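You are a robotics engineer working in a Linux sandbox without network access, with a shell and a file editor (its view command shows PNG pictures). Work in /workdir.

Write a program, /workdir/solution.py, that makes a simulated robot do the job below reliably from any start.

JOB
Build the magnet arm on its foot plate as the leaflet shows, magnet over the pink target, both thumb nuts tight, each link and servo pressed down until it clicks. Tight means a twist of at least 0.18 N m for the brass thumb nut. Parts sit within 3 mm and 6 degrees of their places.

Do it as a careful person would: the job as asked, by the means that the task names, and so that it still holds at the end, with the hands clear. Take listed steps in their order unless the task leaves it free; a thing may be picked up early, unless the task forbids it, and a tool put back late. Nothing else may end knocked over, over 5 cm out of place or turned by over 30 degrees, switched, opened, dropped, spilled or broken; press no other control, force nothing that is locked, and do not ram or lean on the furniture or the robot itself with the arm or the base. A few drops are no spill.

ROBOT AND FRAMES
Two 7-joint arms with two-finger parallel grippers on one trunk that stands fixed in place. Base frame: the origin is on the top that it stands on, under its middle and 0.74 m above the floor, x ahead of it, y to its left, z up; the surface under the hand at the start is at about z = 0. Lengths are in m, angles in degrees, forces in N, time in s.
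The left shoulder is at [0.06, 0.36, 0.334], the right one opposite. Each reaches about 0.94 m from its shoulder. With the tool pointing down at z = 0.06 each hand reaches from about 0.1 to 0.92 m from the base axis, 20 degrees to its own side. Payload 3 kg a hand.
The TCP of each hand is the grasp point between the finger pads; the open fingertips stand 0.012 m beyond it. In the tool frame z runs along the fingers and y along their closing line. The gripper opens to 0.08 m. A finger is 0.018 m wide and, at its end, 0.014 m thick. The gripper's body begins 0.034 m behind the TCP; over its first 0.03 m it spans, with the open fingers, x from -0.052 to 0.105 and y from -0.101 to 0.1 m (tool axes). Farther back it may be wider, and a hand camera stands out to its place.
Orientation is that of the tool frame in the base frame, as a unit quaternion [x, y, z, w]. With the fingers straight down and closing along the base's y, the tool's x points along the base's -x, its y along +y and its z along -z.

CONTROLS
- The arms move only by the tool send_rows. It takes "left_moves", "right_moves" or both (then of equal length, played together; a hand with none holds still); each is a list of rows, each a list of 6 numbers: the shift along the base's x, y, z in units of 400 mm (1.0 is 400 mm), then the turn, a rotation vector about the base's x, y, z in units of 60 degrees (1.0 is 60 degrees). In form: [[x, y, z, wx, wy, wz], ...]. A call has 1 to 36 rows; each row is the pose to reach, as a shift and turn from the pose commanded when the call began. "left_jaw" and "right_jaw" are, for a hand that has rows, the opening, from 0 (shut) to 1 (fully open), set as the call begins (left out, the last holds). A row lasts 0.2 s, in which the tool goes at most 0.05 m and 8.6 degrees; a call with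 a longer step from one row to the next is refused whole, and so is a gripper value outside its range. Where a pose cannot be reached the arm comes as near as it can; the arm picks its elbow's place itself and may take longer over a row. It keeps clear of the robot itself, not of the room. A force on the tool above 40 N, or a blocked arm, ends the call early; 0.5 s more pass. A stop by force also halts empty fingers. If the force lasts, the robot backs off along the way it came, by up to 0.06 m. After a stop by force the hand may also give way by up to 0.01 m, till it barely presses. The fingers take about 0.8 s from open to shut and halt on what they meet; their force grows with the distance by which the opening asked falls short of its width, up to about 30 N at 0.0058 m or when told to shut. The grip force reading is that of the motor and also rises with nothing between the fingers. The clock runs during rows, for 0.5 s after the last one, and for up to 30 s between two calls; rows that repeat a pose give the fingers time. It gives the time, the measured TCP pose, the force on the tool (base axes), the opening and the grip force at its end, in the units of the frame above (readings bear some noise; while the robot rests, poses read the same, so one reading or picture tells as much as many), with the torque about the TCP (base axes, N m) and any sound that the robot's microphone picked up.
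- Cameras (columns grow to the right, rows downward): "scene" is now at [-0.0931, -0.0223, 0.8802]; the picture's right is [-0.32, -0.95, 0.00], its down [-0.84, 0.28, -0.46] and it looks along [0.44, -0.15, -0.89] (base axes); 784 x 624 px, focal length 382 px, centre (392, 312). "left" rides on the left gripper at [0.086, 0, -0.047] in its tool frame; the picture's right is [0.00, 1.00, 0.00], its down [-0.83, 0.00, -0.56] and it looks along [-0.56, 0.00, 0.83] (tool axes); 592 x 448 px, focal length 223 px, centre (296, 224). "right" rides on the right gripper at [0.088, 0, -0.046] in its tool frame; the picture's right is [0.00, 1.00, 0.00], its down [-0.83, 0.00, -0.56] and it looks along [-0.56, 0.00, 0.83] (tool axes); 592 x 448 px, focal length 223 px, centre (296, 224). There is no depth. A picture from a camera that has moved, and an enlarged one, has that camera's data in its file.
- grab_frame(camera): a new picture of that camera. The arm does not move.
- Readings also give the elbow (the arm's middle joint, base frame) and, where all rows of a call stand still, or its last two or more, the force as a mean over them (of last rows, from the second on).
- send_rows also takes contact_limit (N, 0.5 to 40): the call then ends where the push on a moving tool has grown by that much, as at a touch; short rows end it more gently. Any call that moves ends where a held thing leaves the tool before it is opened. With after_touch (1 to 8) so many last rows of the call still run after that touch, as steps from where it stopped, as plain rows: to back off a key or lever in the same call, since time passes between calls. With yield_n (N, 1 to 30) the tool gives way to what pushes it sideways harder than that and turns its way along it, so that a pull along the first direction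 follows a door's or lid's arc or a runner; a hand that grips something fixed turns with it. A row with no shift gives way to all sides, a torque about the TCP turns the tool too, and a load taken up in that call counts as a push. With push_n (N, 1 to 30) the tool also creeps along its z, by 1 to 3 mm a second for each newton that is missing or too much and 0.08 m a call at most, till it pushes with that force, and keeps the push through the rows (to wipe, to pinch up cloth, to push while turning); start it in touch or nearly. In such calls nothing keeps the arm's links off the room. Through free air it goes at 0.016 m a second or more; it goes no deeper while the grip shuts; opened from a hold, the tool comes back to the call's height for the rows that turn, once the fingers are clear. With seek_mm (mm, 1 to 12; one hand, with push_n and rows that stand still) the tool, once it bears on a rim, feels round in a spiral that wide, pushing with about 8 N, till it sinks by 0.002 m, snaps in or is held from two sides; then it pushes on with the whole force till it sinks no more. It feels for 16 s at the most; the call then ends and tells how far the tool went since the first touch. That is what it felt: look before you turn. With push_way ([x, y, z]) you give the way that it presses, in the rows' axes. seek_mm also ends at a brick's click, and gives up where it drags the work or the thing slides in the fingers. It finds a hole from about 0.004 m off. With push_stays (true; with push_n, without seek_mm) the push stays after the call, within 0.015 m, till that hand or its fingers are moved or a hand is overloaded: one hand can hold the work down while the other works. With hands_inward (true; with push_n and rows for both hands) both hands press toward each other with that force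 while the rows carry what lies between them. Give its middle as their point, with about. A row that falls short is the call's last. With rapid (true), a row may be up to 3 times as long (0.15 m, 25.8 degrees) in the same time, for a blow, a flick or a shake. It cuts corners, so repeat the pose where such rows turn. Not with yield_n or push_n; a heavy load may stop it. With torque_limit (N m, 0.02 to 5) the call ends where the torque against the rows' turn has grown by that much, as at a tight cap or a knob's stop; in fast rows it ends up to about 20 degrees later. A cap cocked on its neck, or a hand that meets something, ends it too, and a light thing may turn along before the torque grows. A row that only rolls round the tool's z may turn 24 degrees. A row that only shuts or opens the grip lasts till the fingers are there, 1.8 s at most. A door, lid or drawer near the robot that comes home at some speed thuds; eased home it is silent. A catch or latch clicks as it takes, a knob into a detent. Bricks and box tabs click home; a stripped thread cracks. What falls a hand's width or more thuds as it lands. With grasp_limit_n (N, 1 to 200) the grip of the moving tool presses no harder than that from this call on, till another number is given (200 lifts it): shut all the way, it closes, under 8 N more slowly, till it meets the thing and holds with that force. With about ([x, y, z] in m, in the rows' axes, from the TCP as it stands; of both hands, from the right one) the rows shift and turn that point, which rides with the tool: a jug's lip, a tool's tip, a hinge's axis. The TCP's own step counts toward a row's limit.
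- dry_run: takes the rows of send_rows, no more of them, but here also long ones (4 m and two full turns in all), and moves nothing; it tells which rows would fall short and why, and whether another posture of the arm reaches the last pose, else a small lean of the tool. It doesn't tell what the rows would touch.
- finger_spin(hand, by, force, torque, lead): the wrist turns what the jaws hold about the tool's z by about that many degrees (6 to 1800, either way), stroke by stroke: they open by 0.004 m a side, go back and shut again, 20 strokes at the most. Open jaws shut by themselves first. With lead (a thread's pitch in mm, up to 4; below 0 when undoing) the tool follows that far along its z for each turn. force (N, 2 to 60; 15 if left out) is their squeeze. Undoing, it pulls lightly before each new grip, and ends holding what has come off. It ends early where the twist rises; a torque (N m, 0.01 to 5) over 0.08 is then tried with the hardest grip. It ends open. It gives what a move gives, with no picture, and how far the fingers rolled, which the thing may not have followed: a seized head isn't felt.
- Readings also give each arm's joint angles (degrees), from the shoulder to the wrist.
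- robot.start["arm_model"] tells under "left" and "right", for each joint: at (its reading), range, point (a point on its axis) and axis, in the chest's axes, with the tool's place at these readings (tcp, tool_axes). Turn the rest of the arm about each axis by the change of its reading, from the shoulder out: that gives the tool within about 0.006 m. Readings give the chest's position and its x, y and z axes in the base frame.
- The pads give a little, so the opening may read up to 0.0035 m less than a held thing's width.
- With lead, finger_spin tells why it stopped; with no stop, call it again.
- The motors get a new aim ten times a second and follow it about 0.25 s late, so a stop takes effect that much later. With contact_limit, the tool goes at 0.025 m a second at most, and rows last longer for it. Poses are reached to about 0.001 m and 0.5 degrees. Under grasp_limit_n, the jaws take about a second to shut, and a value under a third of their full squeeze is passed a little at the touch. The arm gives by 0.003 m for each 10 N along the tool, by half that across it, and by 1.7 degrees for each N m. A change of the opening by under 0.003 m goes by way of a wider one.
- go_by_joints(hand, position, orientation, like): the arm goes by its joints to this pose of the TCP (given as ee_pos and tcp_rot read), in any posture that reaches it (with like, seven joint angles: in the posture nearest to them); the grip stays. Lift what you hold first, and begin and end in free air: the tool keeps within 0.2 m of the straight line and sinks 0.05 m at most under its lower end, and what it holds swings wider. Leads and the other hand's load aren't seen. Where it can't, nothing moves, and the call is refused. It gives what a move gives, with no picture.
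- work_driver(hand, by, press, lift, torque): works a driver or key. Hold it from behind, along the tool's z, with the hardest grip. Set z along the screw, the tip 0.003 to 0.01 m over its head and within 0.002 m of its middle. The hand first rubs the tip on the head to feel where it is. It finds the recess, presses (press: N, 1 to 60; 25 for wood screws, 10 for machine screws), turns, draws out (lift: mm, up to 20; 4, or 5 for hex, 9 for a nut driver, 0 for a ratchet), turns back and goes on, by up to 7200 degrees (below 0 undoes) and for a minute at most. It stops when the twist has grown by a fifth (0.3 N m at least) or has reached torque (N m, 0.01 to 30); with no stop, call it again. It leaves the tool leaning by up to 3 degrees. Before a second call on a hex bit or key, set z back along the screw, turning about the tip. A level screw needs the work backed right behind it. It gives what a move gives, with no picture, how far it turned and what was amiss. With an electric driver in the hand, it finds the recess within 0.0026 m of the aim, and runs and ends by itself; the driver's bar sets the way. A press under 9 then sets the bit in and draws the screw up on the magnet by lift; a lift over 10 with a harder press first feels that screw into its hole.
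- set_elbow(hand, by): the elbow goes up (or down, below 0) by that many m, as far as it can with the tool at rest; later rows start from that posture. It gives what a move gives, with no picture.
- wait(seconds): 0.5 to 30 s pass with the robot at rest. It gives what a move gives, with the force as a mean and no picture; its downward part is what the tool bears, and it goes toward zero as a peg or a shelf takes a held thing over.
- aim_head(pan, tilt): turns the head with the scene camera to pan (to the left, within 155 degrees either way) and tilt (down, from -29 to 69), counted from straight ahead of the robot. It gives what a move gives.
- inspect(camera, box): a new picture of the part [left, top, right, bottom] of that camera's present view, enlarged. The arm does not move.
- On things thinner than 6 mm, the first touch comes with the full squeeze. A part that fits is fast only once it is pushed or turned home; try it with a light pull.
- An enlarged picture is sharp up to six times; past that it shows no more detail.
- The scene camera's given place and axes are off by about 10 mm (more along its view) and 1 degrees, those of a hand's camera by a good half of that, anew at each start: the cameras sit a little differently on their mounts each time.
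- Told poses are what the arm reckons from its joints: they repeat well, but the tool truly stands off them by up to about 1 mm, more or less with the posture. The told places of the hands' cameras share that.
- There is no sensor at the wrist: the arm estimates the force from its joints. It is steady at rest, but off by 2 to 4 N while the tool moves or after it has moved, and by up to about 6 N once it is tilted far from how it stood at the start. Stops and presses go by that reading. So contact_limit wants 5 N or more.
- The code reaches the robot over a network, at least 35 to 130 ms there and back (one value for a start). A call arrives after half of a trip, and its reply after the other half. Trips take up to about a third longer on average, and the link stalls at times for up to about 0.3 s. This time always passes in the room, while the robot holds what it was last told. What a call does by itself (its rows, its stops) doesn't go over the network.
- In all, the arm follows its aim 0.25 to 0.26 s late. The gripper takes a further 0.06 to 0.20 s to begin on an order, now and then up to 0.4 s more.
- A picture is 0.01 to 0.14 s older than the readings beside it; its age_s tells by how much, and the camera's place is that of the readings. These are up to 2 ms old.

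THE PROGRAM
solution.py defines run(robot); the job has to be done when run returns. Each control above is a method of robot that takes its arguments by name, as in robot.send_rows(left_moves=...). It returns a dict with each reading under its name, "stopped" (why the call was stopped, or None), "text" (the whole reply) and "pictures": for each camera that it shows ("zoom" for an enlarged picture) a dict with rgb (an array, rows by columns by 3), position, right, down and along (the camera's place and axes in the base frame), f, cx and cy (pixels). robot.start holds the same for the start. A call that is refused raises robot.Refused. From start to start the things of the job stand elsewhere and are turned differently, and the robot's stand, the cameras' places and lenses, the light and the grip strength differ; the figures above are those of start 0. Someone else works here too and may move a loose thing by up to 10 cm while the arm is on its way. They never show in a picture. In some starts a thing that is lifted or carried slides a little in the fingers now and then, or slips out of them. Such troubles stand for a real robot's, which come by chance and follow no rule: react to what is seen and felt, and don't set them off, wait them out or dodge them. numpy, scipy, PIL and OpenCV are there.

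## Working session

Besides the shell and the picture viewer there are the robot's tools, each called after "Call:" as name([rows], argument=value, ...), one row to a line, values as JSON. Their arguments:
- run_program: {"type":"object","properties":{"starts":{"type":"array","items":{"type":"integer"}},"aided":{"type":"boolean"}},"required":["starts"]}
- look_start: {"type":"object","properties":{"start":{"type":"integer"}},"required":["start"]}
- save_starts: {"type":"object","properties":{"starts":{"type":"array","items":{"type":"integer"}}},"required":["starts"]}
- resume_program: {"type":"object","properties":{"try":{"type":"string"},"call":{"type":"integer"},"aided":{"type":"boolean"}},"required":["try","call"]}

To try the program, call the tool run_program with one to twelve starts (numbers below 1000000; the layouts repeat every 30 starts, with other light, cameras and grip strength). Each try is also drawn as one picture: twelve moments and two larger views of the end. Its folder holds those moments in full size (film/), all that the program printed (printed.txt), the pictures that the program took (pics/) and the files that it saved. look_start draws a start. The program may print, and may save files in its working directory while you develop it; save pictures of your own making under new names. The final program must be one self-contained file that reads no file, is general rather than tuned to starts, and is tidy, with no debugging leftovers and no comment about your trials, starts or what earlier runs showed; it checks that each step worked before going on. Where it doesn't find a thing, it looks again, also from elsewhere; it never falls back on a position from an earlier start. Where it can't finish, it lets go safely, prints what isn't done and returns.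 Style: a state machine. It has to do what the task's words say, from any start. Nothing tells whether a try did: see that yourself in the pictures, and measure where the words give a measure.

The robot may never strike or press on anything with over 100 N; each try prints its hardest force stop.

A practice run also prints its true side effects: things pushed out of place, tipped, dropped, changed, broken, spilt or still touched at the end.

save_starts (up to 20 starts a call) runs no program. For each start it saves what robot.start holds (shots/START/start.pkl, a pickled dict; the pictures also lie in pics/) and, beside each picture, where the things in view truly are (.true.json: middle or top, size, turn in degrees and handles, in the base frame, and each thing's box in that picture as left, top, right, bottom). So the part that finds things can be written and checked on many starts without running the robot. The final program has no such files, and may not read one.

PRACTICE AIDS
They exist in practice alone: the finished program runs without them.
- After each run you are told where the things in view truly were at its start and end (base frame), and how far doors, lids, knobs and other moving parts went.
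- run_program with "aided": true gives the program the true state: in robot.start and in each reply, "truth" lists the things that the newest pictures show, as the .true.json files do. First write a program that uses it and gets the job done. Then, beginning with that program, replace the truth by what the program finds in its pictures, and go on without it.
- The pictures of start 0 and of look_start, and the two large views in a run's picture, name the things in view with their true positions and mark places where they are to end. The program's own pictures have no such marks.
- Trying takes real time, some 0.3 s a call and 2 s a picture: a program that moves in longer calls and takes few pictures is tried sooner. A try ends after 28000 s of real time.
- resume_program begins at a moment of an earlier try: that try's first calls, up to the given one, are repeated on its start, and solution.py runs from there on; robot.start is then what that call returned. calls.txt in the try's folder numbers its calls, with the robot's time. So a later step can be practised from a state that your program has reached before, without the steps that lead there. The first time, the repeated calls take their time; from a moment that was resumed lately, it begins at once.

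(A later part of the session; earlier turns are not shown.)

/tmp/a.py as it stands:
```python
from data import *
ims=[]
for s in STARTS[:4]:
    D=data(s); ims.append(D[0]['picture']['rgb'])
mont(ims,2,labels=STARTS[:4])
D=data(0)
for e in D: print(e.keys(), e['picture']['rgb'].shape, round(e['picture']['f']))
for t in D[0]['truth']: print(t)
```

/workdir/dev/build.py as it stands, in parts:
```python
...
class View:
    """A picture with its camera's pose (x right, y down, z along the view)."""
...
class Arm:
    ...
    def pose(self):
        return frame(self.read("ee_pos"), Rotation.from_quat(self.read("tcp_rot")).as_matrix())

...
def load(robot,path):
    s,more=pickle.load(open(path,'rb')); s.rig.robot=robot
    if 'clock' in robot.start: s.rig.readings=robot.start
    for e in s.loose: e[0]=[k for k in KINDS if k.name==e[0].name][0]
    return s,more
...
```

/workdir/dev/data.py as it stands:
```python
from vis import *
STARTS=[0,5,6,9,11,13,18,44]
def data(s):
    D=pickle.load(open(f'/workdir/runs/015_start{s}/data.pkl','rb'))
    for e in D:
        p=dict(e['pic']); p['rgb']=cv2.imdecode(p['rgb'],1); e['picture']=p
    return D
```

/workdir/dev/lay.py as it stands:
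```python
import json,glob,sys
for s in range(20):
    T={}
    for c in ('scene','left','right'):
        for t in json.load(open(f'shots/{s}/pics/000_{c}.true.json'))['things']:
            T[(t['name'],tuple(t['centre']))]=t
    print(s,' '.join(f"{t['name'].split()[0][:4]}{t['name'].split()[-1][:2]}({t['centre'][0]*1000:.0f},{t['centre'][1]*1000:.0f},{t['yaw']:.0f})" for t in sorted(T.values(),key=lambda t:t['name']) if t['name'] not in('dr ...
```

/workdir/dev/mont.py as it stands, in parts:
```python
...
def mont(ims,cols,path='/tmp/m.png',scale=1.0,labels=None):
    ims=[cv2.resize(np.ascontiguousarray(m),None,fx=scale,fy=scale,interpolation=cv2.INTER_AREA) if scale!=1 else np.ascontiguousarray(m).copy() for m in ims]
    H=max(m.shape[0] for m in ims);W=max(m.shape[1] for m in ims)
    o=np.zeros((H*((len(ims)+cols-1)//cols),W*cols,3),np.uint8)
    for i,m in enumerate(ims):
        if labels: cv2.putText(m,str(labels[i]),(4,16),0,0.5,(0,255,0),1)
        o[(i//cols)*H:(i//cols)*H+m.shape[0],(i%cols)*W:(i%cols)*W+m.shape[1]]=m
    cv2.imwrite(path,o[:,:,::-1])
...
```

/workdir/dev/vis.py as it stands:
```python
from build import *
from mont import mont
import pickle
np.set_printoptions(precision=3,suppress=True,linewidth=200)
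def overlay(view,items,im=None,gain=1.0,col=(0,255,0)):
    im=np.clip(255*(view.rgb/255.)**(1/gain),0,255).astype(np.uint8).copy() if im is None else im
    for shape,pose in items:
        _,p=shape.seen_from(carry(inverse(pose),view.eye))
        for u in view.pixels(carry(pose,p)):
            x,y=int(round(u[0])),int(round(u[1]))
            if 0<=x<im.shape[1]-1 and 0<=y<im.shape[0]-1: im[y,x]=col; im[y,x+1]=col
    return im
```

View /tmp/m.png

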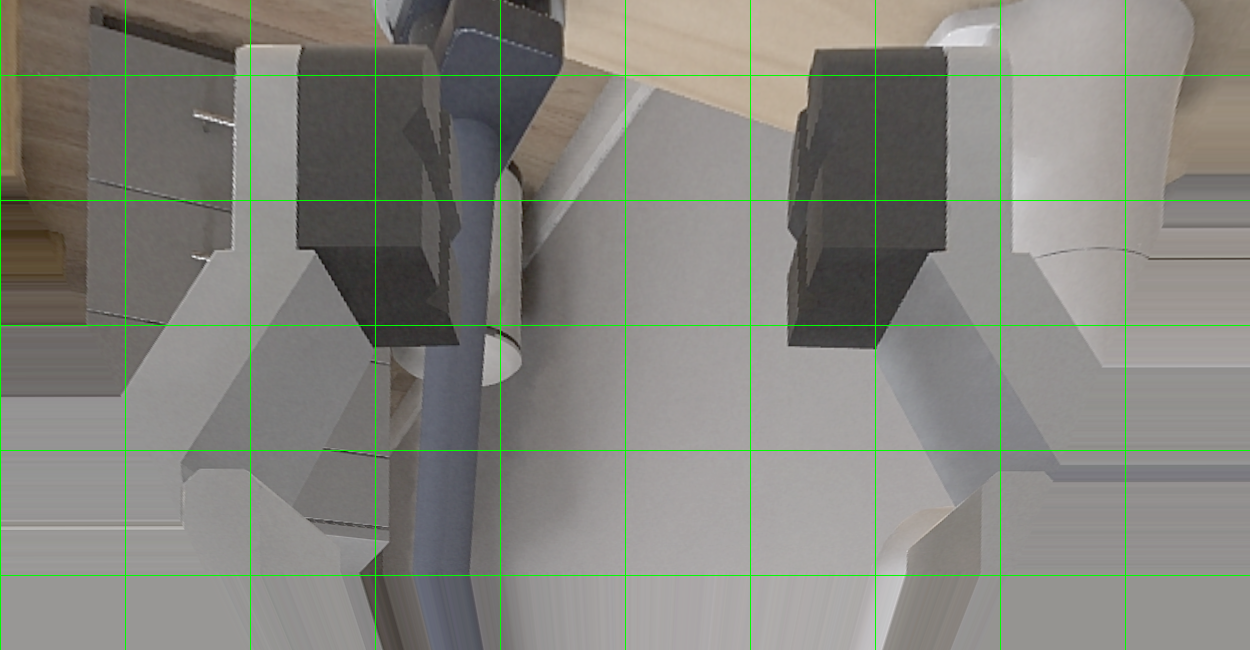

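```bash
cd /workdir/dev && echo $PYTHONPATH; which python3; python3 -c "import cv2;print(cv2.__version__)"; cp /tmp/a.py a.py; python3 a.py; cd ..; python3 dev/lay.py
```

```text
/bin/python3
4.12.0
dict_keys(['tag', 'cam', 'pic', 'truth', 'tool', 'width', 'joints', 'widths', 'picture']) (624, 784, 3) 382
dict_keys(['tag', 'cam', 'pic', 'truth', 'tool', 'width', 'joints', 'widths', 'picture']) (624, 784, 3) 1260
dict_keys(['tag', 'cam', 'pic', 'truth', 'tool', 'width', 'joints', 'widths', 'picture']) (624, 784, 3) 1257
dict_keys(['tag', 'cam', 'pic', 'truth', 'tool', 'width', 'joints', 'widths', 'picture']) (624, 784, 3) 1260
dict_keys(['tag', 'cam', 'pic', 'truth', 'tool', 'width', 'joints', 'widths', 'picture']) (624, 784, 3) 1257
dict_keys(['tag', 'cam', 'pic', 'truth', 'tool', 'width', 'joints', 'widths', 'picture']) (448, 592, 3) 223
dict_keys(['tag', 'cam', 'pic', 'truth', 'tool', 'width', 'joints', 'widths', 'picture']) (448, 592, 3) 400
dict_keys(['tag', 'cam', 'pic', 'truth', 'tool', 'width', 'joints', 'widths', 'picture']) (448, 592, 3) 400
dict_keys(['tag', 'cam', 'pic', 'truth', 'tool', 'width', 'joints', 'widths', 'picture']) (448, 592, 3) 400
dict_keys(['tag', 'cam', 'pic', 'truth', 'tool', 'width', 'joints', 'widths', 'picture']) (448, 592, 3) 322
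dict_keys(['tag', 'cam', 'pic', 'truth', 'tool', 'width', 'joints', 'widths', 'picture']) (448, 592, 3) 546
dict_keys(['tag', 'cam', 'pic', 'truth', 'tool', 'width', 'joints', 'widths', 'picture']) (448, 592, 3) 223
dict_keys(['tag', 'cam', 'pic', 'truth', 'tool', 'width', 'joints', 'widths', 'picture']) (448, 592, 3) 223
dict_keys(['tag', 'cam', 'pic', 'truth', 'tool', 'width', 'joints', 'widths', 'picture']) (448, 592, 3) 400
dict_keys(['tag', 'cam', 'pic', 'truth', 'tool', 'width', 'joints', 'widths', 'picture']) (448, 592, 3) 400
dict_keys(['tag', 'cam', 'pic', 'truth', 'tool', 'width', 'joints', 'widths', 'picture']) (448, 592, 3) 400
dict_keys(['tag', 'cam', 'pic', 'truth', 'tool', 'width', 'joints', 'widths', 'picture']) (448, 592, 3) 320
dict_keys(['tag', 'cam', 'pic', 'truth', 'tool', 'width', 'joints', 'widths', 'picture']) (448, 592, 3) 540
dict_keys(['tag', 'cam', 'pic', 'truth', 'tool', 'width', 'joints', 'widths', 'picture']) (448, 592, 3) 223
{'name': 'base servo', 'centre': [0.303, -0.005, 0.024], 'size': [0.104, 0.032, 0.047], 'yaw': -155.0, 'tilt': 0, 'foot_top_z': [0.0, 0.047]}
{'name': 'red magnet coil', 'centre': [0.402, 0.169, 0.027], 'size': [0.027, 0.027, 0.053], 'yaw': -78.0, 'tilt': 0, 'foot_top_z': [0.0, 0.053]}
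{'name': 'steel magnet core', 'centre': [0.319, -0.598, 0.047], 'size': [0.013, 0.015, 0.086], 'yaw': 117.0, 'tilt': 0, 'foot_top_z': [0.004, 0.09]}
{'name': 'brass thumb nut', 'centre': [0.458, -0.259, 0.008], 'size': [0.026, 0.026, 0.016], 'yaw': -107.0, 'tilt': 0, 'foot_top_z': [0.0, 0.016]}
{'name': 'brass thumb nut', 'centre': [0.2, 0.061, 0.008], 'size': [0.026, 0.026, 0.016], 'yaw': -145.0, 'tilt': 0, 'foot_top_z': [0.0, 0.016]}
{'name': 'grey turntable', 'centre': [0.439, -0.006, 0.011], 'size': [0.055, 0.055, 0.021], 'yaw': -75.0, 'tilt': 0, 'foot_top_z': [0.0, 0.021]}
{'name': 'shoulder servo', 'centre': [0.2, -0.079, 0.026], 'size': [0.036, 0.037, 0.052], 'yaw': 124.0, 'tilt': 0, 'foot_top_z': [0.0, 0.052]}
{'name': 'red link', 'centre': [0.429, -0.339, 0.055], 'size': [0.036, 0.035, 0.109], 'yaw': -128.0, 'tilt': 0, 'foot_top_z': [0.0, 0.109]}
{'name': 'yellow link', 'centre': [0.238, -0.32, 0.018], 'size': [0.142, 0.029, 0.036], 'yaw': -70.0, 'tilt': 0, 'foot_top_z': [0.0, 0.036]}
{'name': 'blue magnet bracket', 'centre': [0.355, -0.458, 0.006], 'size': [0.069, 0.03, 0.012], 'yaw': -76.0, 'tilt': 0, 'foot_top_z': [0.0, 0.012]}
0 basese(303,-5,-155) bluebr(355,-458,-76) brasnu(458,-259,-107) brasnu(200,61,-145) gearle(593,250,-90) greytu(439,-6,-75) magnle(596,-276,-89) redli(429,-339,-128) redco(402,169,-78) shouse(200,-79,124) steeco(319,-598,117) yellli(238,-320,-70)
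1 basese(326,236,-16) bluebr(163,-239,103) brasnu(202,-93,5) brasnu(368,-236,-162) elbose(451,31,93) gearle(593,450,-90) greytu(233,43,137) magnle(598,-45,-88) redli(185,-35,-157) redco(303,356,-148) shouse(136,219,-124) steeco(391,-334,110) yellli(255,-205,-101)
2 basese(361,178,109) bluebr(305,-211,-8) brasnu(263,46,85) brasnu(166,40,-12) elbose(190,-303,-114) gearle(593,450,-90) greytu(330,287,115) magnle(610,-48,-91) redli(249,-20,25) redco(229,292,76) shouse(239,219,-46) steeco(334,-369,101) yellli(434,-79,-82)
3 basese(433,21,-102) bluebr(438,-288,-177) brasnu(245,124,-5) brasnu(272,-16,23) elbose(347,-196,-21) greytu(265,-156,-70) magnle(587,-8,-86) redli(290,-311,-151) redco(355,286,-167) shouse(178,69,122) steeco(181,-160,102) yellli(123,174,11)
4 basese(201,-54,175) bluebr(342,-226,-57) brasnu(299,337,-76) brasnu(282,97,-160) greytu(179,68,-21) magnle(602,-51,-92) redli(431,-279,-5) redco(454,-69,119) shouse(435,145,-92) steeco(357,-356,85) yellli(210,-136,18)
5 basese(250,196,179) bluebr(468,-507,-122) brasnu(393,115,-30) brasnu(155,52,-72) elbose(471,-78,90) gearle(593,350,-90) greytu(359,32,141) magnle(609,-92,-89) redli(399,-302,129) redco(71,207,175) shouse(274,56,138) steeco(338,-409,96) yellli(155,-183,-29)
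6 basese(234,-31,173) bluebr(82,-201,-49) brasnu(454,79,-87) brasnu(259,-190,-113) elbose(279,-299,-135) greytu(354,164,27) magnle(605,-4,-88) redco(200,212,178) shouse(404,269,-132) steeco(352,-286,89) yellli(452,-75,101)
7 basese(451,29,-107) bluebr(168,-143,-154) brasnu(248,196,152) brasnu(314,-186,-153) elbose(463,-86,112) greytu(223,76,-136) magnle(609,-8,-87) redli(444,-198,82) redco(308,235,-18) shouse(127,31,23) steeco(385,-294,106) yellli(166,-65,-15)
8 basese(162,-43,-122) bluebr(448,-147,79) brasnu(228,131,146) brasnu(228,206,152) elbose(311,-199,-180) gearle(593,450,-90) greytu(384,327,-65) magnle(609,-15,-90) redli(389,-203,-173) redco(317,316,-8) shouse(174,51,0) steeco(213,-300,64) yellli(258,-52,-89)
9 basese(89,-142,-56) bluebr(359,-680,-75) brasnu(129,29,32) brasnu(220,-290,-145) elbose(294,-399,-24) gearle(593,250,-90) greytu(446,-129,79) magnle(608,-195,-92) redli(517,-517,132) redco(223,38,-1) rednu(224,241,-90) shouse(244,-22,-9) steeco(254,-483,84) yellli(216,-203,149)
10 basese(137,-49,176) bluebr(346,-211,116) brasnu(416,372,57) brasnu(430,178,-167) elbose(338,-376,-176) greytu(449,-72,-153) magnle(604,3,-91) redli(236,26,41) redco(169,229,-14) shouse(258,-56,-60) steeco(222,-272,71) yellli(198,-158,14)
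11 basese(152,30,3) bluebr(395,-424,-103) brasnu(309,-39,-55) brasnu(260,-217,119) elbose(432,-295,-146) gearle(593,250,-90) greytu(186,-142,-17) magnle(595,-221,-97) redli(465,-590,-76) redco(310,26,52) shouse(80,124,-121) steeco(328,-520,74) yellli(254,-423,20)
12 basese(208,-21,-74) bluebr(237,-155,-114) brasnu(451,129,35) brasnu(233,-231,-168) elbose(276,-305,97) greytu(74,161,-53) magnle(609,-32,-89) redli(114,-215,-102) redco(306,149,173) shouse(246,220,-27) steeco(400,-355,72) yellli(452,-180,-112)
13 basese(367,337,-178) bluebr(418,-166,-174) brasnu(383,270,84) brasnu(259,186,-49) elbose(226,-43,85) gearle(593,500,-90) greytu(342,477,-118) magnle(588,-59,-86) redli(331,-268,-71) redco(310,228,172) shouse(263,306,-12) steeco(308,-335,93) yellli(32,187,17)
14 basese(205,76,-14) bluebr(280,-287,-39) brasnu(464,-155,-171) brasnu(408,-265,57) elbose(233,-149,162) greytu(224,244,149) magnle(603,-88,-90) redli(341,-417,-82) redco(444,127,116) shouse(328,183,-168) steeco(406,-333,84) yellli(142,-140,-51)
15 basese(175,122,-57) bluebr(92,-199,-102) brasnu(469,193,63) brasnu(202,-212,-40) elbose(443,-141,-143) gearle(593,450,-90) greytu(192,306,4) magnle(590,-60,-89) redli(412,-263,-82) redco(362,194,13) shouse(310,291,29) steeco(323,-385,61) yellli(174,-4,22)
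16 basese(383,330,157) bluebr(269,-205,-17) brasnu(330,256,-102) brasnu(456,54,165) elbose(417,-153,-154) gearle(593,450,-90) greytu(242,-6,112) magnle(599,-12,-93) redli(425,-248,-52) redco(226,320,174) shouse(386,169,-3) steeco(156,-238,115) yellli(226,192,10)
17 basese(123,103,-141) bluebr(455,-247,-91) brasnu(247,187,-112) brasnu(272,129,-110) elbose(164,-237,-112) gearle(593,450,-90) greytu(452,103,-78) magnle(603,-32,-90) redli(160,-84,164) redco(421,362,77) shouse(366,219,147) steeco(313,-386,123) yellli(195,-15,7)
18 basese(94,-26,-103) bluebr(197,-31,-80) brasnu(440,-117,-121) brasnu(446,-32,-78) elbose(368,-241,-56) gearle(593,450,-90) greytu(418,240,139) magnle(602,-1,-89) redli(127,-198,169) redco(270,130,45) shouse(181,272,156) steeco(273,-280,86) yellli(248,-179,174)
19 basese(348,298,7) bluebr(424,-293,-91) brasnu(433,-24,174) brasnu(406,-221,0) elbose(233,-74,-58) gearle(593,450,-90) greytu(405,177,-40) magnle(600,-57,-89) redli(397,-422,-126) redco(229,207,-96) shouse(307,153,-70) steeco(207,-219,88) yellli(125,-97,-9)
```

View /tmp/m.png

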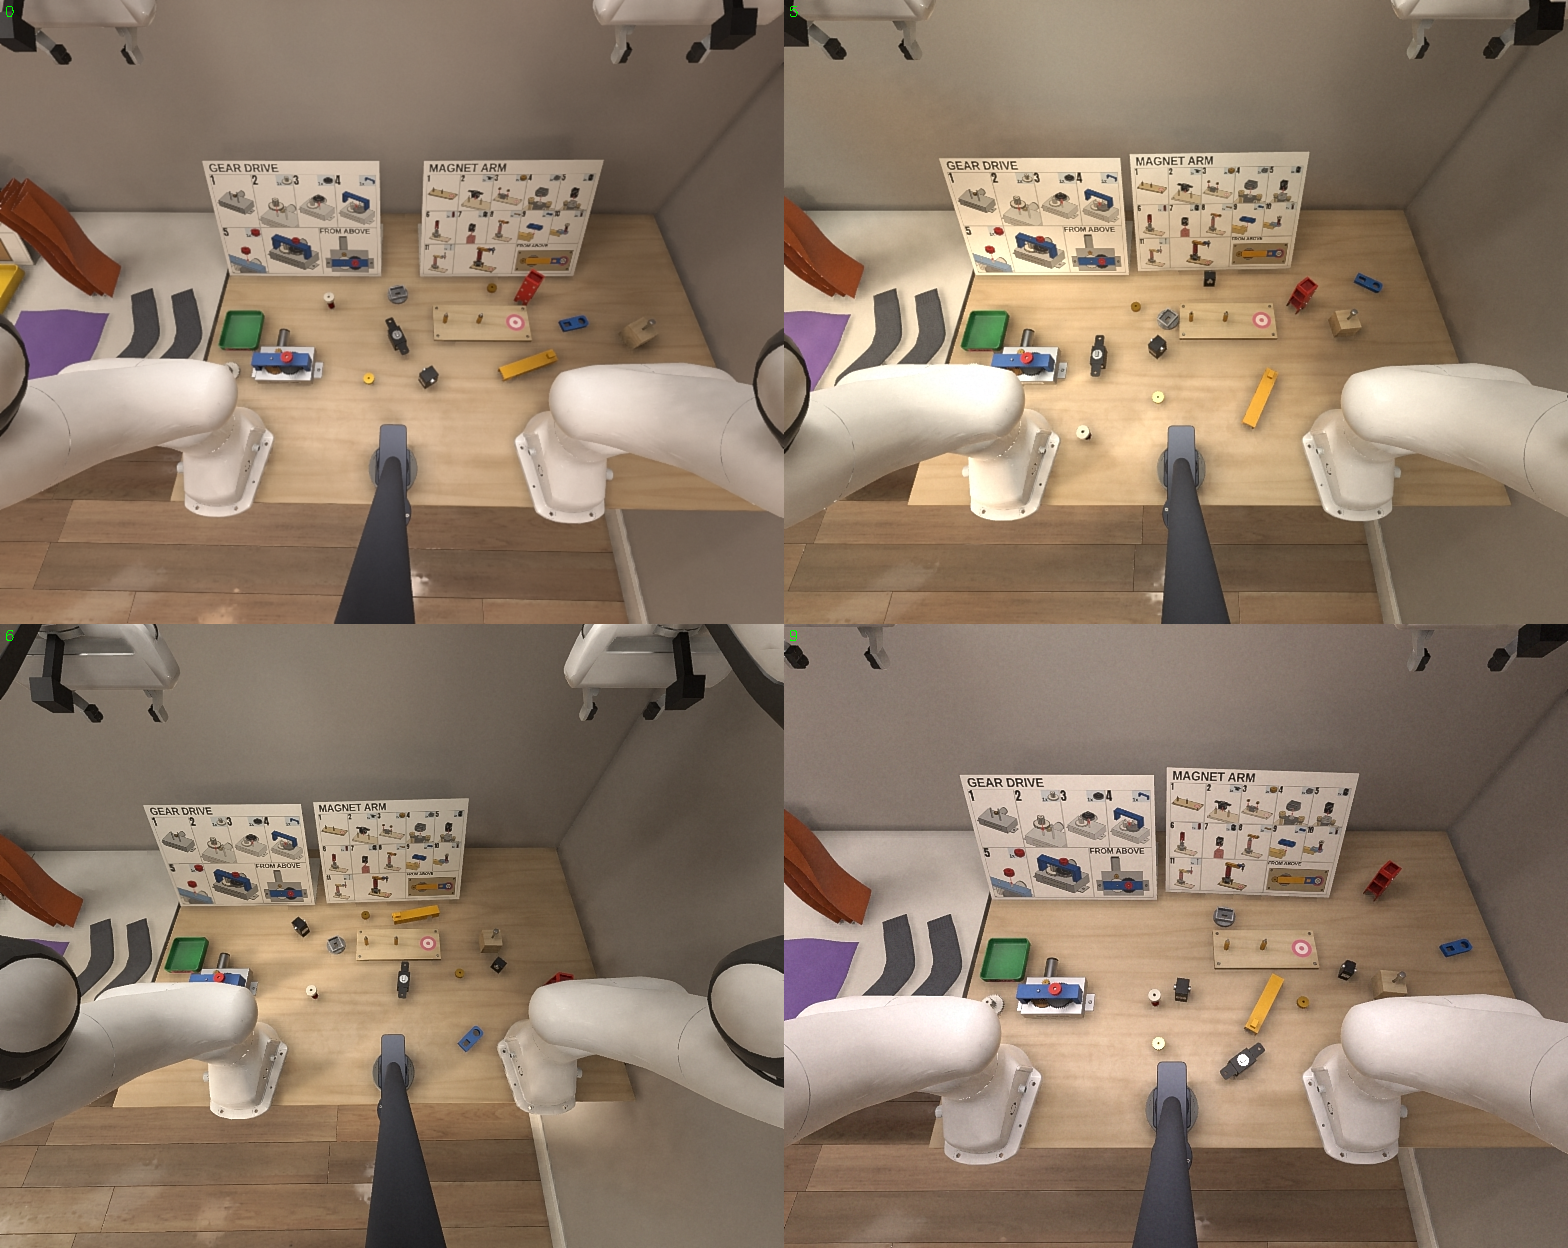

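```bash
cd /workdir/dev && cat > a.py <<'E'
from data import *
D=data(5)
ims=[cv2.resize(D[i]['picture']['rgb'],None,fx=1.3,fy=1.3) for i in (5,12,7,14)]
mont(ims,2)
for i in (5,12,7,14):
    v=View(D[i]['picture']); print(v.eye, v.pose[:3,2])
E
python3 a.py; cat e5.py; python3 - <<'E'
import pickle,numpy as np
np.set_printoptions(precision=3,suppress=True)
s=pickle.load(open('/workdir/shots/0/start.pkl','rb'))
m=s['arm_model']['right']
for k in m: print(k,np.array(m[k]))
E
```

```text
[0.516 0.114 0.447] [-0.512 -0.236 -0.826]
[ 0.518 -0.298  0.447] [-0.512  0.236 -0.826]
[0.516 0.113 0.447] [-0.512 -0.236 -0.826]
[ 0.518 -0.298  0.448] [-0.512  0.237 -0.826]
import traceback
def run(robot):
    import time; D=[]; print(time.time())
    try:
        rig=Rig(robot); L,R=rig.arms['left'],rig.arms['right']
        def shot(tag,cam,box=None):
            r=rig.call('grab_frame',camera=cam) if box is None else rig.call('inspect',camera=cam,box=[int(b) for b in box])
            p=dict(r['pictures'][cam if box is None else 'zoom']); v=View(p); p['rgb']=cv2.imencode('.png',p['rgb'])[1]
            a=rig.arms.get(cam)
            D.append(dict(tag=tag,cam=cam,pic=p,truth=r.get('truth'),tool=a and a.pose,width=a and a.width,joints={h:x.joints for h,x in rig.arms.items()},widths={h:x.width for h,x in rig.arms.items()})); return v
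        Y,Z=np.meshgrid(np.arange(-.6,.8,.02),np.arange(0,.27,.02)); sp=Space(np.c_[.48+Z.ravel()*.5,Y.ravel(),Z.ravel()],-.515)
        def go(a,T): travel(a,T,stroke_postures(a.kinematics,T,T,sp,a.joints)[2],sp)
        park=lambda a:tool_down([0.42,0.38 if a is L else -0.33,0.62],180)
        for a in (L,R): a.glide(raised(a.pose,.08))
        for a in (L,R): travel(a,park(a),stroke_postures(a.kinematics,park(a),park(a),sp,a.joints)[2],Space(sp.points,-2))
        rig.call('aim_head',pan=0,tilt=62)
        v=shot('head','scene')
        for y in (.33,0,-.33,-.55):
            shot('headtile','scene',v.box_around(np.array([[x,y+d,0] for x in (.03,.53) for d in (-.2,.2)]),0))
        ly=max(-.17,min(0,[t['centre'][1] for t in robot.start['truth'] if t['name']=='magnet arm leaflet'][0]))
        for a,s in ((L,1),(R,-1)):
            T=tool_down([.44,ly+s*.17,.40],s*25) ; go(a,T)
            v=shot('wide',a.hand)
            for b in ((0,0,330,250),(262,0,592,250),(131,90,461,340)): shot('tile',a.hand,b)
            shot('fingers',a.hand,v.box_around(carry(a.pose,np.array([[x,y,z] for x in(-.01,.01) for y in(-.056,.056) for z in(-.02,.012)])),.006))
            a.jaws(.03); a.jaws(.03)
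            shot('fingers',a.hand,v.box_around(carry(a.pose,np.array([[x,y,z] for x in(-.01,.01) for y in(-.031,.031) for z in(-.02,.012)])),.006))
            a.jaws(.08)
            T=tool_down([.33,ly+s*.06,.22],180-s*50); go(a,T); v=shot('near',a.hand)
            go(a,park(a))
    except Exception: traceback.print_exc()
    finally: print(time.time()); pickle.dump(D,open('data.pkl','wb'))
at [-25.23 -34.61   0.1  149.52   0.03  65.13 -25.19]
range [[-164.  164.]
 [ -99.   99.]
 [-164.  164.]
 [   6.  174.]
 [-164.  164.]
 [ -33.  179.]
 [-209.  119.]]
point [[ 0.06  -0.36   0.   ]
 [ 0.06  -0.36   0.   ]
 [-0.102 -0.283  0.26 ]
 [-0.041 -0.312  0.307]
 [ 0.306 -0.475  0.22 ]
 [ 0.306 -0.475  0.22 ]
 [ 0.385 -0.512  0.113]]
axis [[ 0.     0.     1.   ]
 [ 0.426  0.905  0.   ]
 [-0.514  0.242  0.823]
 [ 0.425  0.905 -0.001]
 [ 0.821 -0.386 -0.421]
 [ 0.425  0.905 -0.001]
 [-0.001 -0.    -1.   ]]
slides [False False False False False False False]
tcp [ 0.385 -0.512  0.013]
tool_axes [[-1.    -0.001  0.001]
 [-0.001  1.    -0.   ]
 [-0.001 -0.    -1.   ]]
```

View /tmp/m.png

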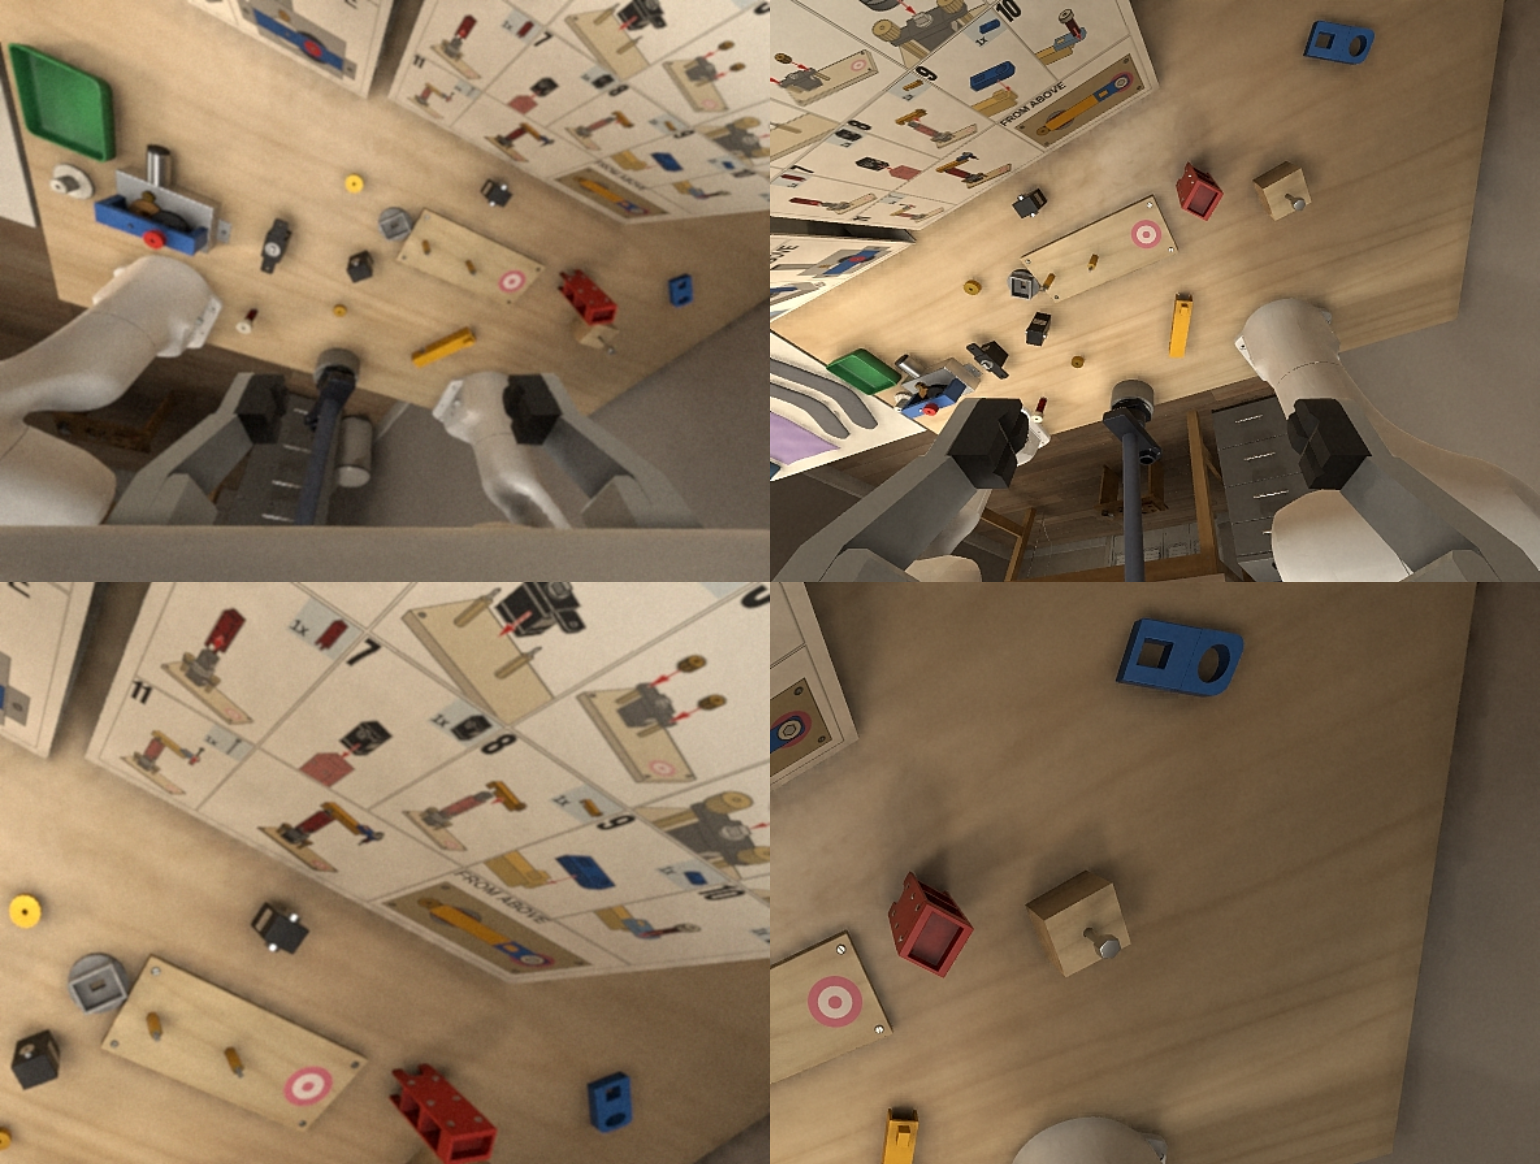

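```bash
cd /workdir/runs && grep -h -i -E "spin|rolled|twist|turn " */printed.txt | cut -c1-420 | head -30; echo; grep -h -E "mouth|seek|slide|push|held|seen|check|cal " 00[89]*/printed.txt 01[0-3]*/printed.txt | cut -c1-260 | head -70
```

```text
left joints allow a turn about the tool's z of: [250.0, -100.0]
{'stopped': None, 'clock': 3.4, 'left_ee_pos': [0.6706, 0.0444, 0.2735], 'left_tcp_rot': [-0.001, 1.0, 0.0, 0.0], 'left_ft_force': [-1.5, -0.5, 0.8], 'left_wrist_torque': [-0.04, -0.04, -0.14], 'left_grip_width': 0.0801, 'left_gripper_force': 0.0, 'left_joint angles': [24.3, 27.4, 3.7, 89.0, -1.9, 63.7, 28.5], 'left_elbow': [0.2571, 0.2653, 0.5769], 'right_ee_pos': [0.4984, -0.3401, 0.3543], 'right_tcp_rot': [0.0, 1.
   spin 128.9 off [  2.47 -10.93  -4.69] [  -7.57    6.09 -109.84] F [-1.  -0.6  0.6] w 0.0 the grip shut on nothing ['fingers rolled: 290.0', 'strokes: 2', 'stopped: the grip shut on nothing']
   spin 131.2 off [  2.47 -10.93  -4.69] [  -7.57    6.09 -109.84] F [-1.3 -0.6 -0.3] w 0.0 the jaws are shut, and hold nothing ['fingers rolled: 0.0', 'strokes: 0', 'stopped: the jaws are shut, and hold nothing']
   spin 133.4 off [  2.47 -10.93  -4.69] [  -7.57    6.09 -109.84] F [-1.1 -0.9 -0.5] w 0.0 the jaws are shut, and hold nothing ['fingers rolled: 0.0', 'strokes: 0', 'stopped: the jaws are shut, and hold nothing']
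   spin 151.7 off [-0.6  -0.76  4.62] [  1.1    0.2  179.36] F [-0.4 -1.2 -1.3] w 0.0395 ['fingers rolled: 720.0', 'strokes: 5']
   spin 204.3 off [-0.8  -0.56  2.62] [  0.63  -0.11 178.53] F [-1.7 -0.1 -0.8] w 0.0399 ['fingers rolled: 720.0', 'strokes: 6']
   spin 256.4 off [-0.6  -0.56  0.62] [  0.42  -0.72 177.81] F [-0.5 -1.1 -0.2] w 0.0388 ['fingers rolled: 720.0', 'strokes: 6']
   spin 321.8 off [-0.7  -0.76  0.12] [   0.92    1.04 -106.72] F [-0.6 -1.1 -1.3] w 0.0388 ['fingers rolled: 643.0', 'strokes: 7', 'stopped: the twist at the wrist rose to the torque asked for']
right joints allow a turn about the tool's z of: [200.0, -200.0]
   spin0.3 355.1 off [-0.3  -0.56 -0.68] [  -0.79    1.12 -167.14] F [-1.5 -1.5 -0.7] w 0.0388 ['fingers rolled: 90.0', 'strokes: 2']
   spin0.4 363.4 off [-0.    0.14 -0.58] [  1.2    0.35 102.76] F [-0.3  1.  -0.9] w 0.0388 ['fingers rolled: 90.0', 'strokes: 2']
   spin0.6 383.6 off [-1.5  -0.06  0.82] [ 0.93  0.47 72.06] F [-0.8 -0.6 -0.9] w 0.0592 ['fingers rolled: 90.0', 'strokes: 2']
   spin1.0 406.6 off [-0.6  -0.66  0.92] [  0.64  -0.07 101.88] F [-0.5 -0.1 -1.6] w 0.0388 ['fingers rolled: 90.0', 'strokes: 2']
   spin 480.8 off [-0.78 -0.91 -0.32] [  1.14  -0.07 -66.52] F [-2.  -0.7 -0.4] w 0.0403 ['fingers rolled: 720.0', 'strokes: 7']
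   spin 543.1 off [-0.28 -0.41  0.28] [  1.2    0.04 -66.63] F [-1.1 -1.5 -1.9] w 0.0392 ['fingers rolled: 720.0', 'strokes: 7']
    a,H,jj,g=j.pick(i,**kw); U,H=j.align(i,a,H,jj); return a,g,U
turn 30 {'torque_limit': 0.05} 29.0 [ 0.1  -0.22  0.13] 0.0381 ['stopped in row 10 (right hand): the torque grew by the amount asked; the commanded pose is now the measured one'] [([0.354, 0.123, 0.057], -30.0), ([0.354, 0.037, 0.057], -57.0)]
turn 30 {'torque_limit': 0.1} 30.0 [ 0.25 -0.11  0.15] 0.0381 [] [([0.354, 0.123, 0.057], -30.0), ([0.354, 0.037, 0.057], -57.0)]
turn 30 {'torque_limit': 0.15} 30.3 [ 0.23 -0.47  0.12] 0.0381 [] [([0.354, 0.123, 0.057], -30.0), ([0.354, 0.037, 0.057], -57.0)]
turn 30 {'torque_limit': 0.15} 1.3 [ 0.19 -0.15 -0.02] 0.0248 ['stopped in row 2 (right hand): the torque grew by the amount asked; the commanded pose is now the measured one'] [([0.354, 0.123, 0.057], -30.0), ([0.354, 0.037, 0.057], -57.0)]
turn 30 {'torque_limit': 0.2} 1.5 [ 0.2  -0.23  0.08] 0.0252 ['stopped in row 2 (right hand): the torque grew by the amount asked; the commanded pose is now the measured one'] [([0.354, 0.123, 0.057], -30.0), ([0.354, 0.037, 0.057], -56.0)]
turn 30 {'torque_limit': 0.25} 5.5 [ 0.38 -0.08 -0.06] 0.0248 ['stopped in row 3 (right hand): the torque grew by the amount asked; the commanded pose is now the measured one'] [([0.354, 0.123, 0.057], -30.0), ([0.354, 0.037, 0.057], -57.0)]
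turn 30 {'torque_limit': 0.3} 23.7 [ 0.25 -0.25  0.12] 0.0248 ['stopped in row 9 (right hand): the torque grew by the amount asked; the commanded pose is now the measured one'] [([0.354, 0.123, 0.057], -30.0), ([0.354, 0.037, 0.057], -61.0)]
turn 30 {'torque_limit': 0.4} 29.6 [ 0.23 -0.23  0.21] 0.0252 [] [([0.354, 0.123, 0.057], -30.0), ([0.354, 0.037, 0.057], -62.0)]
turn 30 {'torque_limit': 0.5} 30.2 [ 0.19 -0.1   0.01] 0.0248 [] [([0.354, 0.123, 0.057], -30.0), ([0.354, 0.037, 0.057], -63.0)]
turn 30 {'torque_limit': 0.7} 29.4 [ 0.08 -0.04  0.36] 0.0248 [] [([0.354, 0.123, 0.057], -30.0), ([0.354, 0.037, 0.057], -64.0)]

 seen 0.67 (array([ 0.89,  1.27, -0.18]), array([0.13, 0.02, 0.21]))
 held 0.64 (array([ 2.03, -0.62,  1.13]), array([ 0.82, -0.16,  0.02])) base 0.69 971 (array([ 1.17, -0.21,  0.26]), array([ 0.01, -0.19,  0.2 ]))
   mouth 65.8 off [0.11 0.11 6.7 ] [0.05 0.12 0.11] F [-0.4 -1.4  0.1] w 0.0133 None []
   slide 67.2 off [0.31 0.31 0.7 ] [0.05 0.12 0.11] F [-0.6 -0.5  2.8] w 0.0133 stopped in row 3 (left hand): the force on the tool changed by as much as was asked; the commanded pose now lies on the row's line, as far along as the tool got ["stopped in row 3 
   push8 69.0 off [0.51 0.31 0.7 ] [0.28 0.12 0.11] F [0.9 1.  7.1] w 0.0133 None []
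   push14 70.8 off [0.51 0.41 0.7 ] [ 0.16  0.12 -0.  ] F [-2.9  2.5 13.6] w 0.0133 None []
 check 0.64 (array([1.91, 0.43, 1.13]), array([ 0.27, -0.09,  0.29])) in plate (array([ 1.91,  0.43, 13.83]), array([ 0.27, -0.09,  0.29]))
 seen 0.36 (array([-0.  , -0.64,  0.33]), array([-0.29, -0.17,  0.  ]))
 held 0.31 (array([-10.91,  -9.55,  -7.05]), array([-3.93,  3.58, -0.11])) base 0.56 1006 (array([0.94, 0.34, 1.25]), array([ 0.02,  0.02, -0.06]))
   mouth 103.4 off [-0.16  0.07  3.21] [-0.02 -0.21 -0.05] F [-0.3 -0.4 -0.8] w 0.0252 None []
   slide 104.4 off [ 0.04  0.07 -1.89] [-0.02 -0.21 -0.05] F [-1.3  0.4 -0.6] w 0.0252 None []
 check 0.1 (array([-1.36, -1.69, -2.16]), array([-1.73,  1.19, -0.  ])) in plate (array([-44.36,  -1.69,  46.54]), array([-1.73,  1.19, -0.  ]))
 seen 0.77 (array([ 0.44, -0.31,  0.17]), array([ 0.04, -0.14,  0.08]))
 held 0.76 (array([ 0.26, -0.33,  1.01]), array([ 0.6 , -0.36,  0.04])) base 0.56 996 (array([0.7 , 0.43, 1.03]), array([ 0.03,  0.05, -0.06]))
   mouth 103.7 off [-1.   -0.66  5.52] [0.14 0.14 0.2 ] F [-0.8 -0.3  0. ] w 0.0252 ["stopped in row 6 (right hand): the force on the tool changed by as much as was asked; the commanded pose now lies on the row's line, as far along as t"]
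   seek 109.3 off [-0.9  -0.66  5.32] [ 0.24  0.64 -0.3 ] F [ 0.   0.  -0.3] w 0.0252 ['the right tool went since the first touch: [0.0, -0.0001, -0.0002]', 'stopped in row 2 (right hand): it sank and bears again, or is held from two sides; the commanded pose 
 check 0.78 (array([-0.47, -0.1 ,  0.56]), array([ 0.1 , -0.32, -0.66])) in plate (array([-43.47,  -0.1 ,  49.26]), array([ 0.1 , -0.32, -0.66]))
 check 0.78 (array([-0.27, -0.32,  0.47]), array([ 0.13, -0.3 , -0.67])) in plate (array([-43.27,  -0.32,  49.17]), array([ 0.13, -0.3 , -0.67]))
 seen 0.77 (array([-0.75, -1.7 ,  0.05]), array([-0.06,  0.08,  0.29]))
build.Trouble: the left arm was stopped: stopped (left hand): the held thing left the tool; the commanded pose is now the measured one
 check 0.79 (array([-0.32, -0.27,  0.46]), array([ 0.11, -0.29, -0.66])) in plate (array([-43.32,  -0.27,  49.16]), array([ 0.11, -0.29, -0.66]))
 seen 0.77 (array([-0.37, -0.48,  0.59]), array([-0.05,  0.03, -0.13]))
 held 0.72 (array([-0.46, -0.1 ,  0.28]), array([-0.22, -0.52,  0.16])) base 0.64 880 (array([0.72, 0.42, 0.87]), array([-0.03, -0.17,  0.08]))
   mouth 346.2 off [-0.58 -0.51  5.38] [ 0.01 -0.15  0.24] F [-1.1 -1.  -1.8] w 0.0252 ["stopped in row 6 (right hand): the force on the tool changed by as much as was asked; the commanded pose now lies on the row's line, as far along as t"]
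   seek 351.8 off [-0.48 -0.51  4.98] [ 0.25  0.5  -0.68] F [-0.7  0.   1. ] w 0.0252 ['the right tool went since the first touch: [-0.0001, -0.0001, -0.0004]', 'stopped in row 2 (right hand): it sank and bears again, or is held from two sides; the commanded p
   push 352.8 off [-0.48 -0.51  4.98] [ 0.25  0.5  -0.68] F [-0.9 -1.2  3.1] w 0.0252 []
 check 0.76 (array([-0.04,  0.1 ,  1.06]), array([-0.48, -0.51, -6.94])) in plate (array([42.96,  0.1 , 49.76]), array([-0.48, -0.51, -6.94]))
 seen 0.71 (array([1.7 , 0.29, 0.66]), array([ 0.03, -0.31,  0.05]))
 held 0.25 (array([-1.32, -1.96, -0.99]), array([-0.84,  2.07,  0.8 ])) base 0.69 717 (array([1.77, 0.31, 0.45]), array([0.13, 0.1 , 0.44]))
   mouth 637.1 off [-0.6   0.01 14.79] [-0.13 -0.33 -0.16] F [-0.2 -0.4  2.6] w 0.0451 ['stops so far: 1, the hardest at 42 N', "stopped in row 2 (left hand): the force on the tool changed by as much as was asked; the commanded pose now lies on the row's line,
   seek 643.8 off [-3.    0.5  14.49] [ 0.07 -0.7  -1.91] F [0.3 0.1 2.9] w 0.0451 ['the left tool went since the first touch: [0.0006, 0.0021, -0.0002]', 'stops so far: 2, the hardest at 42 N', 'stopped in row 2 (left hand): the force on the tool passed its l
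   push6 645.8 off [-3.    0.7  14.39] [ 0.01 -0.79 -1.91] F [-1.6  0.7  8. ] w 0.0451 ['stops so far: 2, the hardest at 42 N']
 check 0.16 (array([ 2.67,  0.58, -6.24]), array([0.71, 2.34, 3.07])) in plate (array([ 2.67,  0.58, 46.46]), array([0.71, 2.34, 3.07]))
 seen 0.73 (array([ 0.14,  0.06, -0.44]), array([ 0.63, -0.08,  0.04]))
 held 0.68 (array([ 0.09, -1.1 ,  0.66]), array([-0.42,  0.12, -0.79])) base 0.16 1004 (array([ 0.94, -2.28, -0.13]), array([0.05, 0.12, 0.64]))
   mouth 673.2 off [ 0.07 -0.13  6.23] [-0.17 -0.23 -0.13] F [ 0.4 -0.3 -1.4] w 0.0357 ['stops so far: 2, the hardest at 42 N']
   slide 674.7 off [ 0.07  0.27 -1.37] [-0.17 -0.23 -0.13] F [-0.6 -0.9 -1.5] w 0.0357 ['stops so far: 2, the hardest at 42 N', "stopped in row 3 (right hand): the force on the tool changed by as much as was asked; the commanded pose now lies on the row's line
   push8 676.5 off [-0.24  0.66 -1.37] [-0.06 -0.    0.33] F [-1.5 -1.   6.6] w 0.0357 ['stops so far: 2, the hardest at 42 N']
   push14 678.4 off [-0.64  0.86 -1.47] [-0.06 -0.    0.21] F [-2.4 -3.  13.5] w 0.0357 ['stops so far: 2, the hardest at 42 N']
   push20 680.2 off [-1.14  1.06 -1.47] [0.06 0.   0.21] F [-1.8 -5.  18.9] w 0.0357 ['stops so far: 2, the hardest at 42 N']
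   push26 682.0 off [-1.54  1.36 -1.57] [-0.06 -0.    0.21] F [-4.7 -5.2 25.6] w 0.0357 ['stops so far: 2, the hardest at 42 N']
 check 0.21 (array([ 2.37,  2.08, -3.94]), array([ 2.49, -0.21,  1.73])) in plate (array([ 2.37,  2.08, 57.76]), array([ 2.49, -0.21,  1.73]))
 seen 0.8 (array([1.55, 1.53, 0.7 ]), array([ 0.17, -0.24, -0.1 ]))
 held 0.78 (array([-0.58, -1.59,  0.7 ]), array([-0.96,  0.27, -0.32])) base 0.19 238 (array([-0.15, -0.39, -0.37]), array([ 0.7 , -0.07, -0.07]))
   mouth 710.8 off [ 0.19  0.15 19.86] [-0.07  0.05  0.2 ] F [ 0.9 -1.   1.5] w 0.0347 ['stops so far: 2, the hardest at 42 N']
   slide 713.0 off [-0.51 -0.26 -2.04] [-0.07  0.05  0.2 ] F [ 0.6 -0.6  2.3] w 0.0347 ['stops so far: 2, the hardest at 42 N']
   push8 714.9 off [ 0.09  0.34 -9.24] [-0.07  0.05  0.2 ] F [ 0.  -0.9  1.5] w 0.0347 ['stops so far: 2, the hardest at 42 N']
   push14 716.8 off [ -0.01   0.44 -25.74] [-0.07  0.05  0.2 ] F [0.8 0.2 0.8] w 0.0347 ['stops so far: 2, the hardest at 42 N']
   push20 718.6 off [  0.79   1.55 -36.24] [-0.4   0.38  0.2 ] F [-2.9  3.6 20. ] w 0.0347 ['stops so far: 2, the hardest at 42 N']
   push26 720.4 off [  1.48   1.95 -36.44] [-0.48 -0.03  0.03] F [-3.3  4.5 24.1] w 0.0347 ['stops so far: 2, the hardest at 42 N']
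 check 0.4 (array([-0.02,  0.22, -2.19]), array([-0.05,  0.11, -0.09])) in plate (array([-0.02,  0.22, 85.51]), array([-0.05,  0.11, -0.09]))
 seen 0.75 (array([ 1.31, -2.72, -0.39]), array([ 0.32,  0.02, -0.13]))
 held 0.67 (array([1.94, 2.04, 0.51]), array([-0.27, -0.1 ,  0.17])) base 0.11 606 (array([ 0.46, -1.31, -0.12]), array([-0.1 ,  0.02, -0.21]))
   mouth 749.5 off [-0.37  0.28  6.05] [-0.02 -0.21 -0.08] F [-0.1 -1.3  2. ] w 0.0297 ['stops so far: 2, the hardest at 42 N']
   slide 750.7 off [-0.27  0.68 -2.05] [-0.02 -0.21 -0.08] F [-0.2 -0.5  1. ] w 0.0297 ['stops so far: 2, the hardest at 42 N']
   push8 752.5 off [ -0.57   0.47 -10.95] [-0.02 -0.21 -0.08] F [ 0.2 -0.4  1.7] w 0.0297 ['stops so far: 2, the hardest at 42 N']
   push14 754.4 off [ -0.47   0.37 -27.55] [-0.02 -0.21 -0.08] F [-0.4 -0.8  2.1] w 0.0297 ['stops so far: 2, the hardest at 42 N']
   push20 756.2 off [  0.23   1.38 -36.55] [-0.02 -0.09 -0.19] F [-0.7  1.9 19.7] w 0.0297 ['heard: snap', 'stops so far: 2, the hardest at 42 N']
   push26 758.0 off [  0.53   1.78 -36.65] [ 0.09 -0.21 -0.19] F [-2.4  2.5 23. ] w 0.0297 ['stops so far: 2, the hardest at 42 N']
 check 0.18 (array([-1.93,  1.89,  2.77]), array([ 3.98,  0.22, -1.77])) in plate (array([ -1.93,   1.89, 187.47]), array([ 3.98,  0.22, -1.77]))
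```

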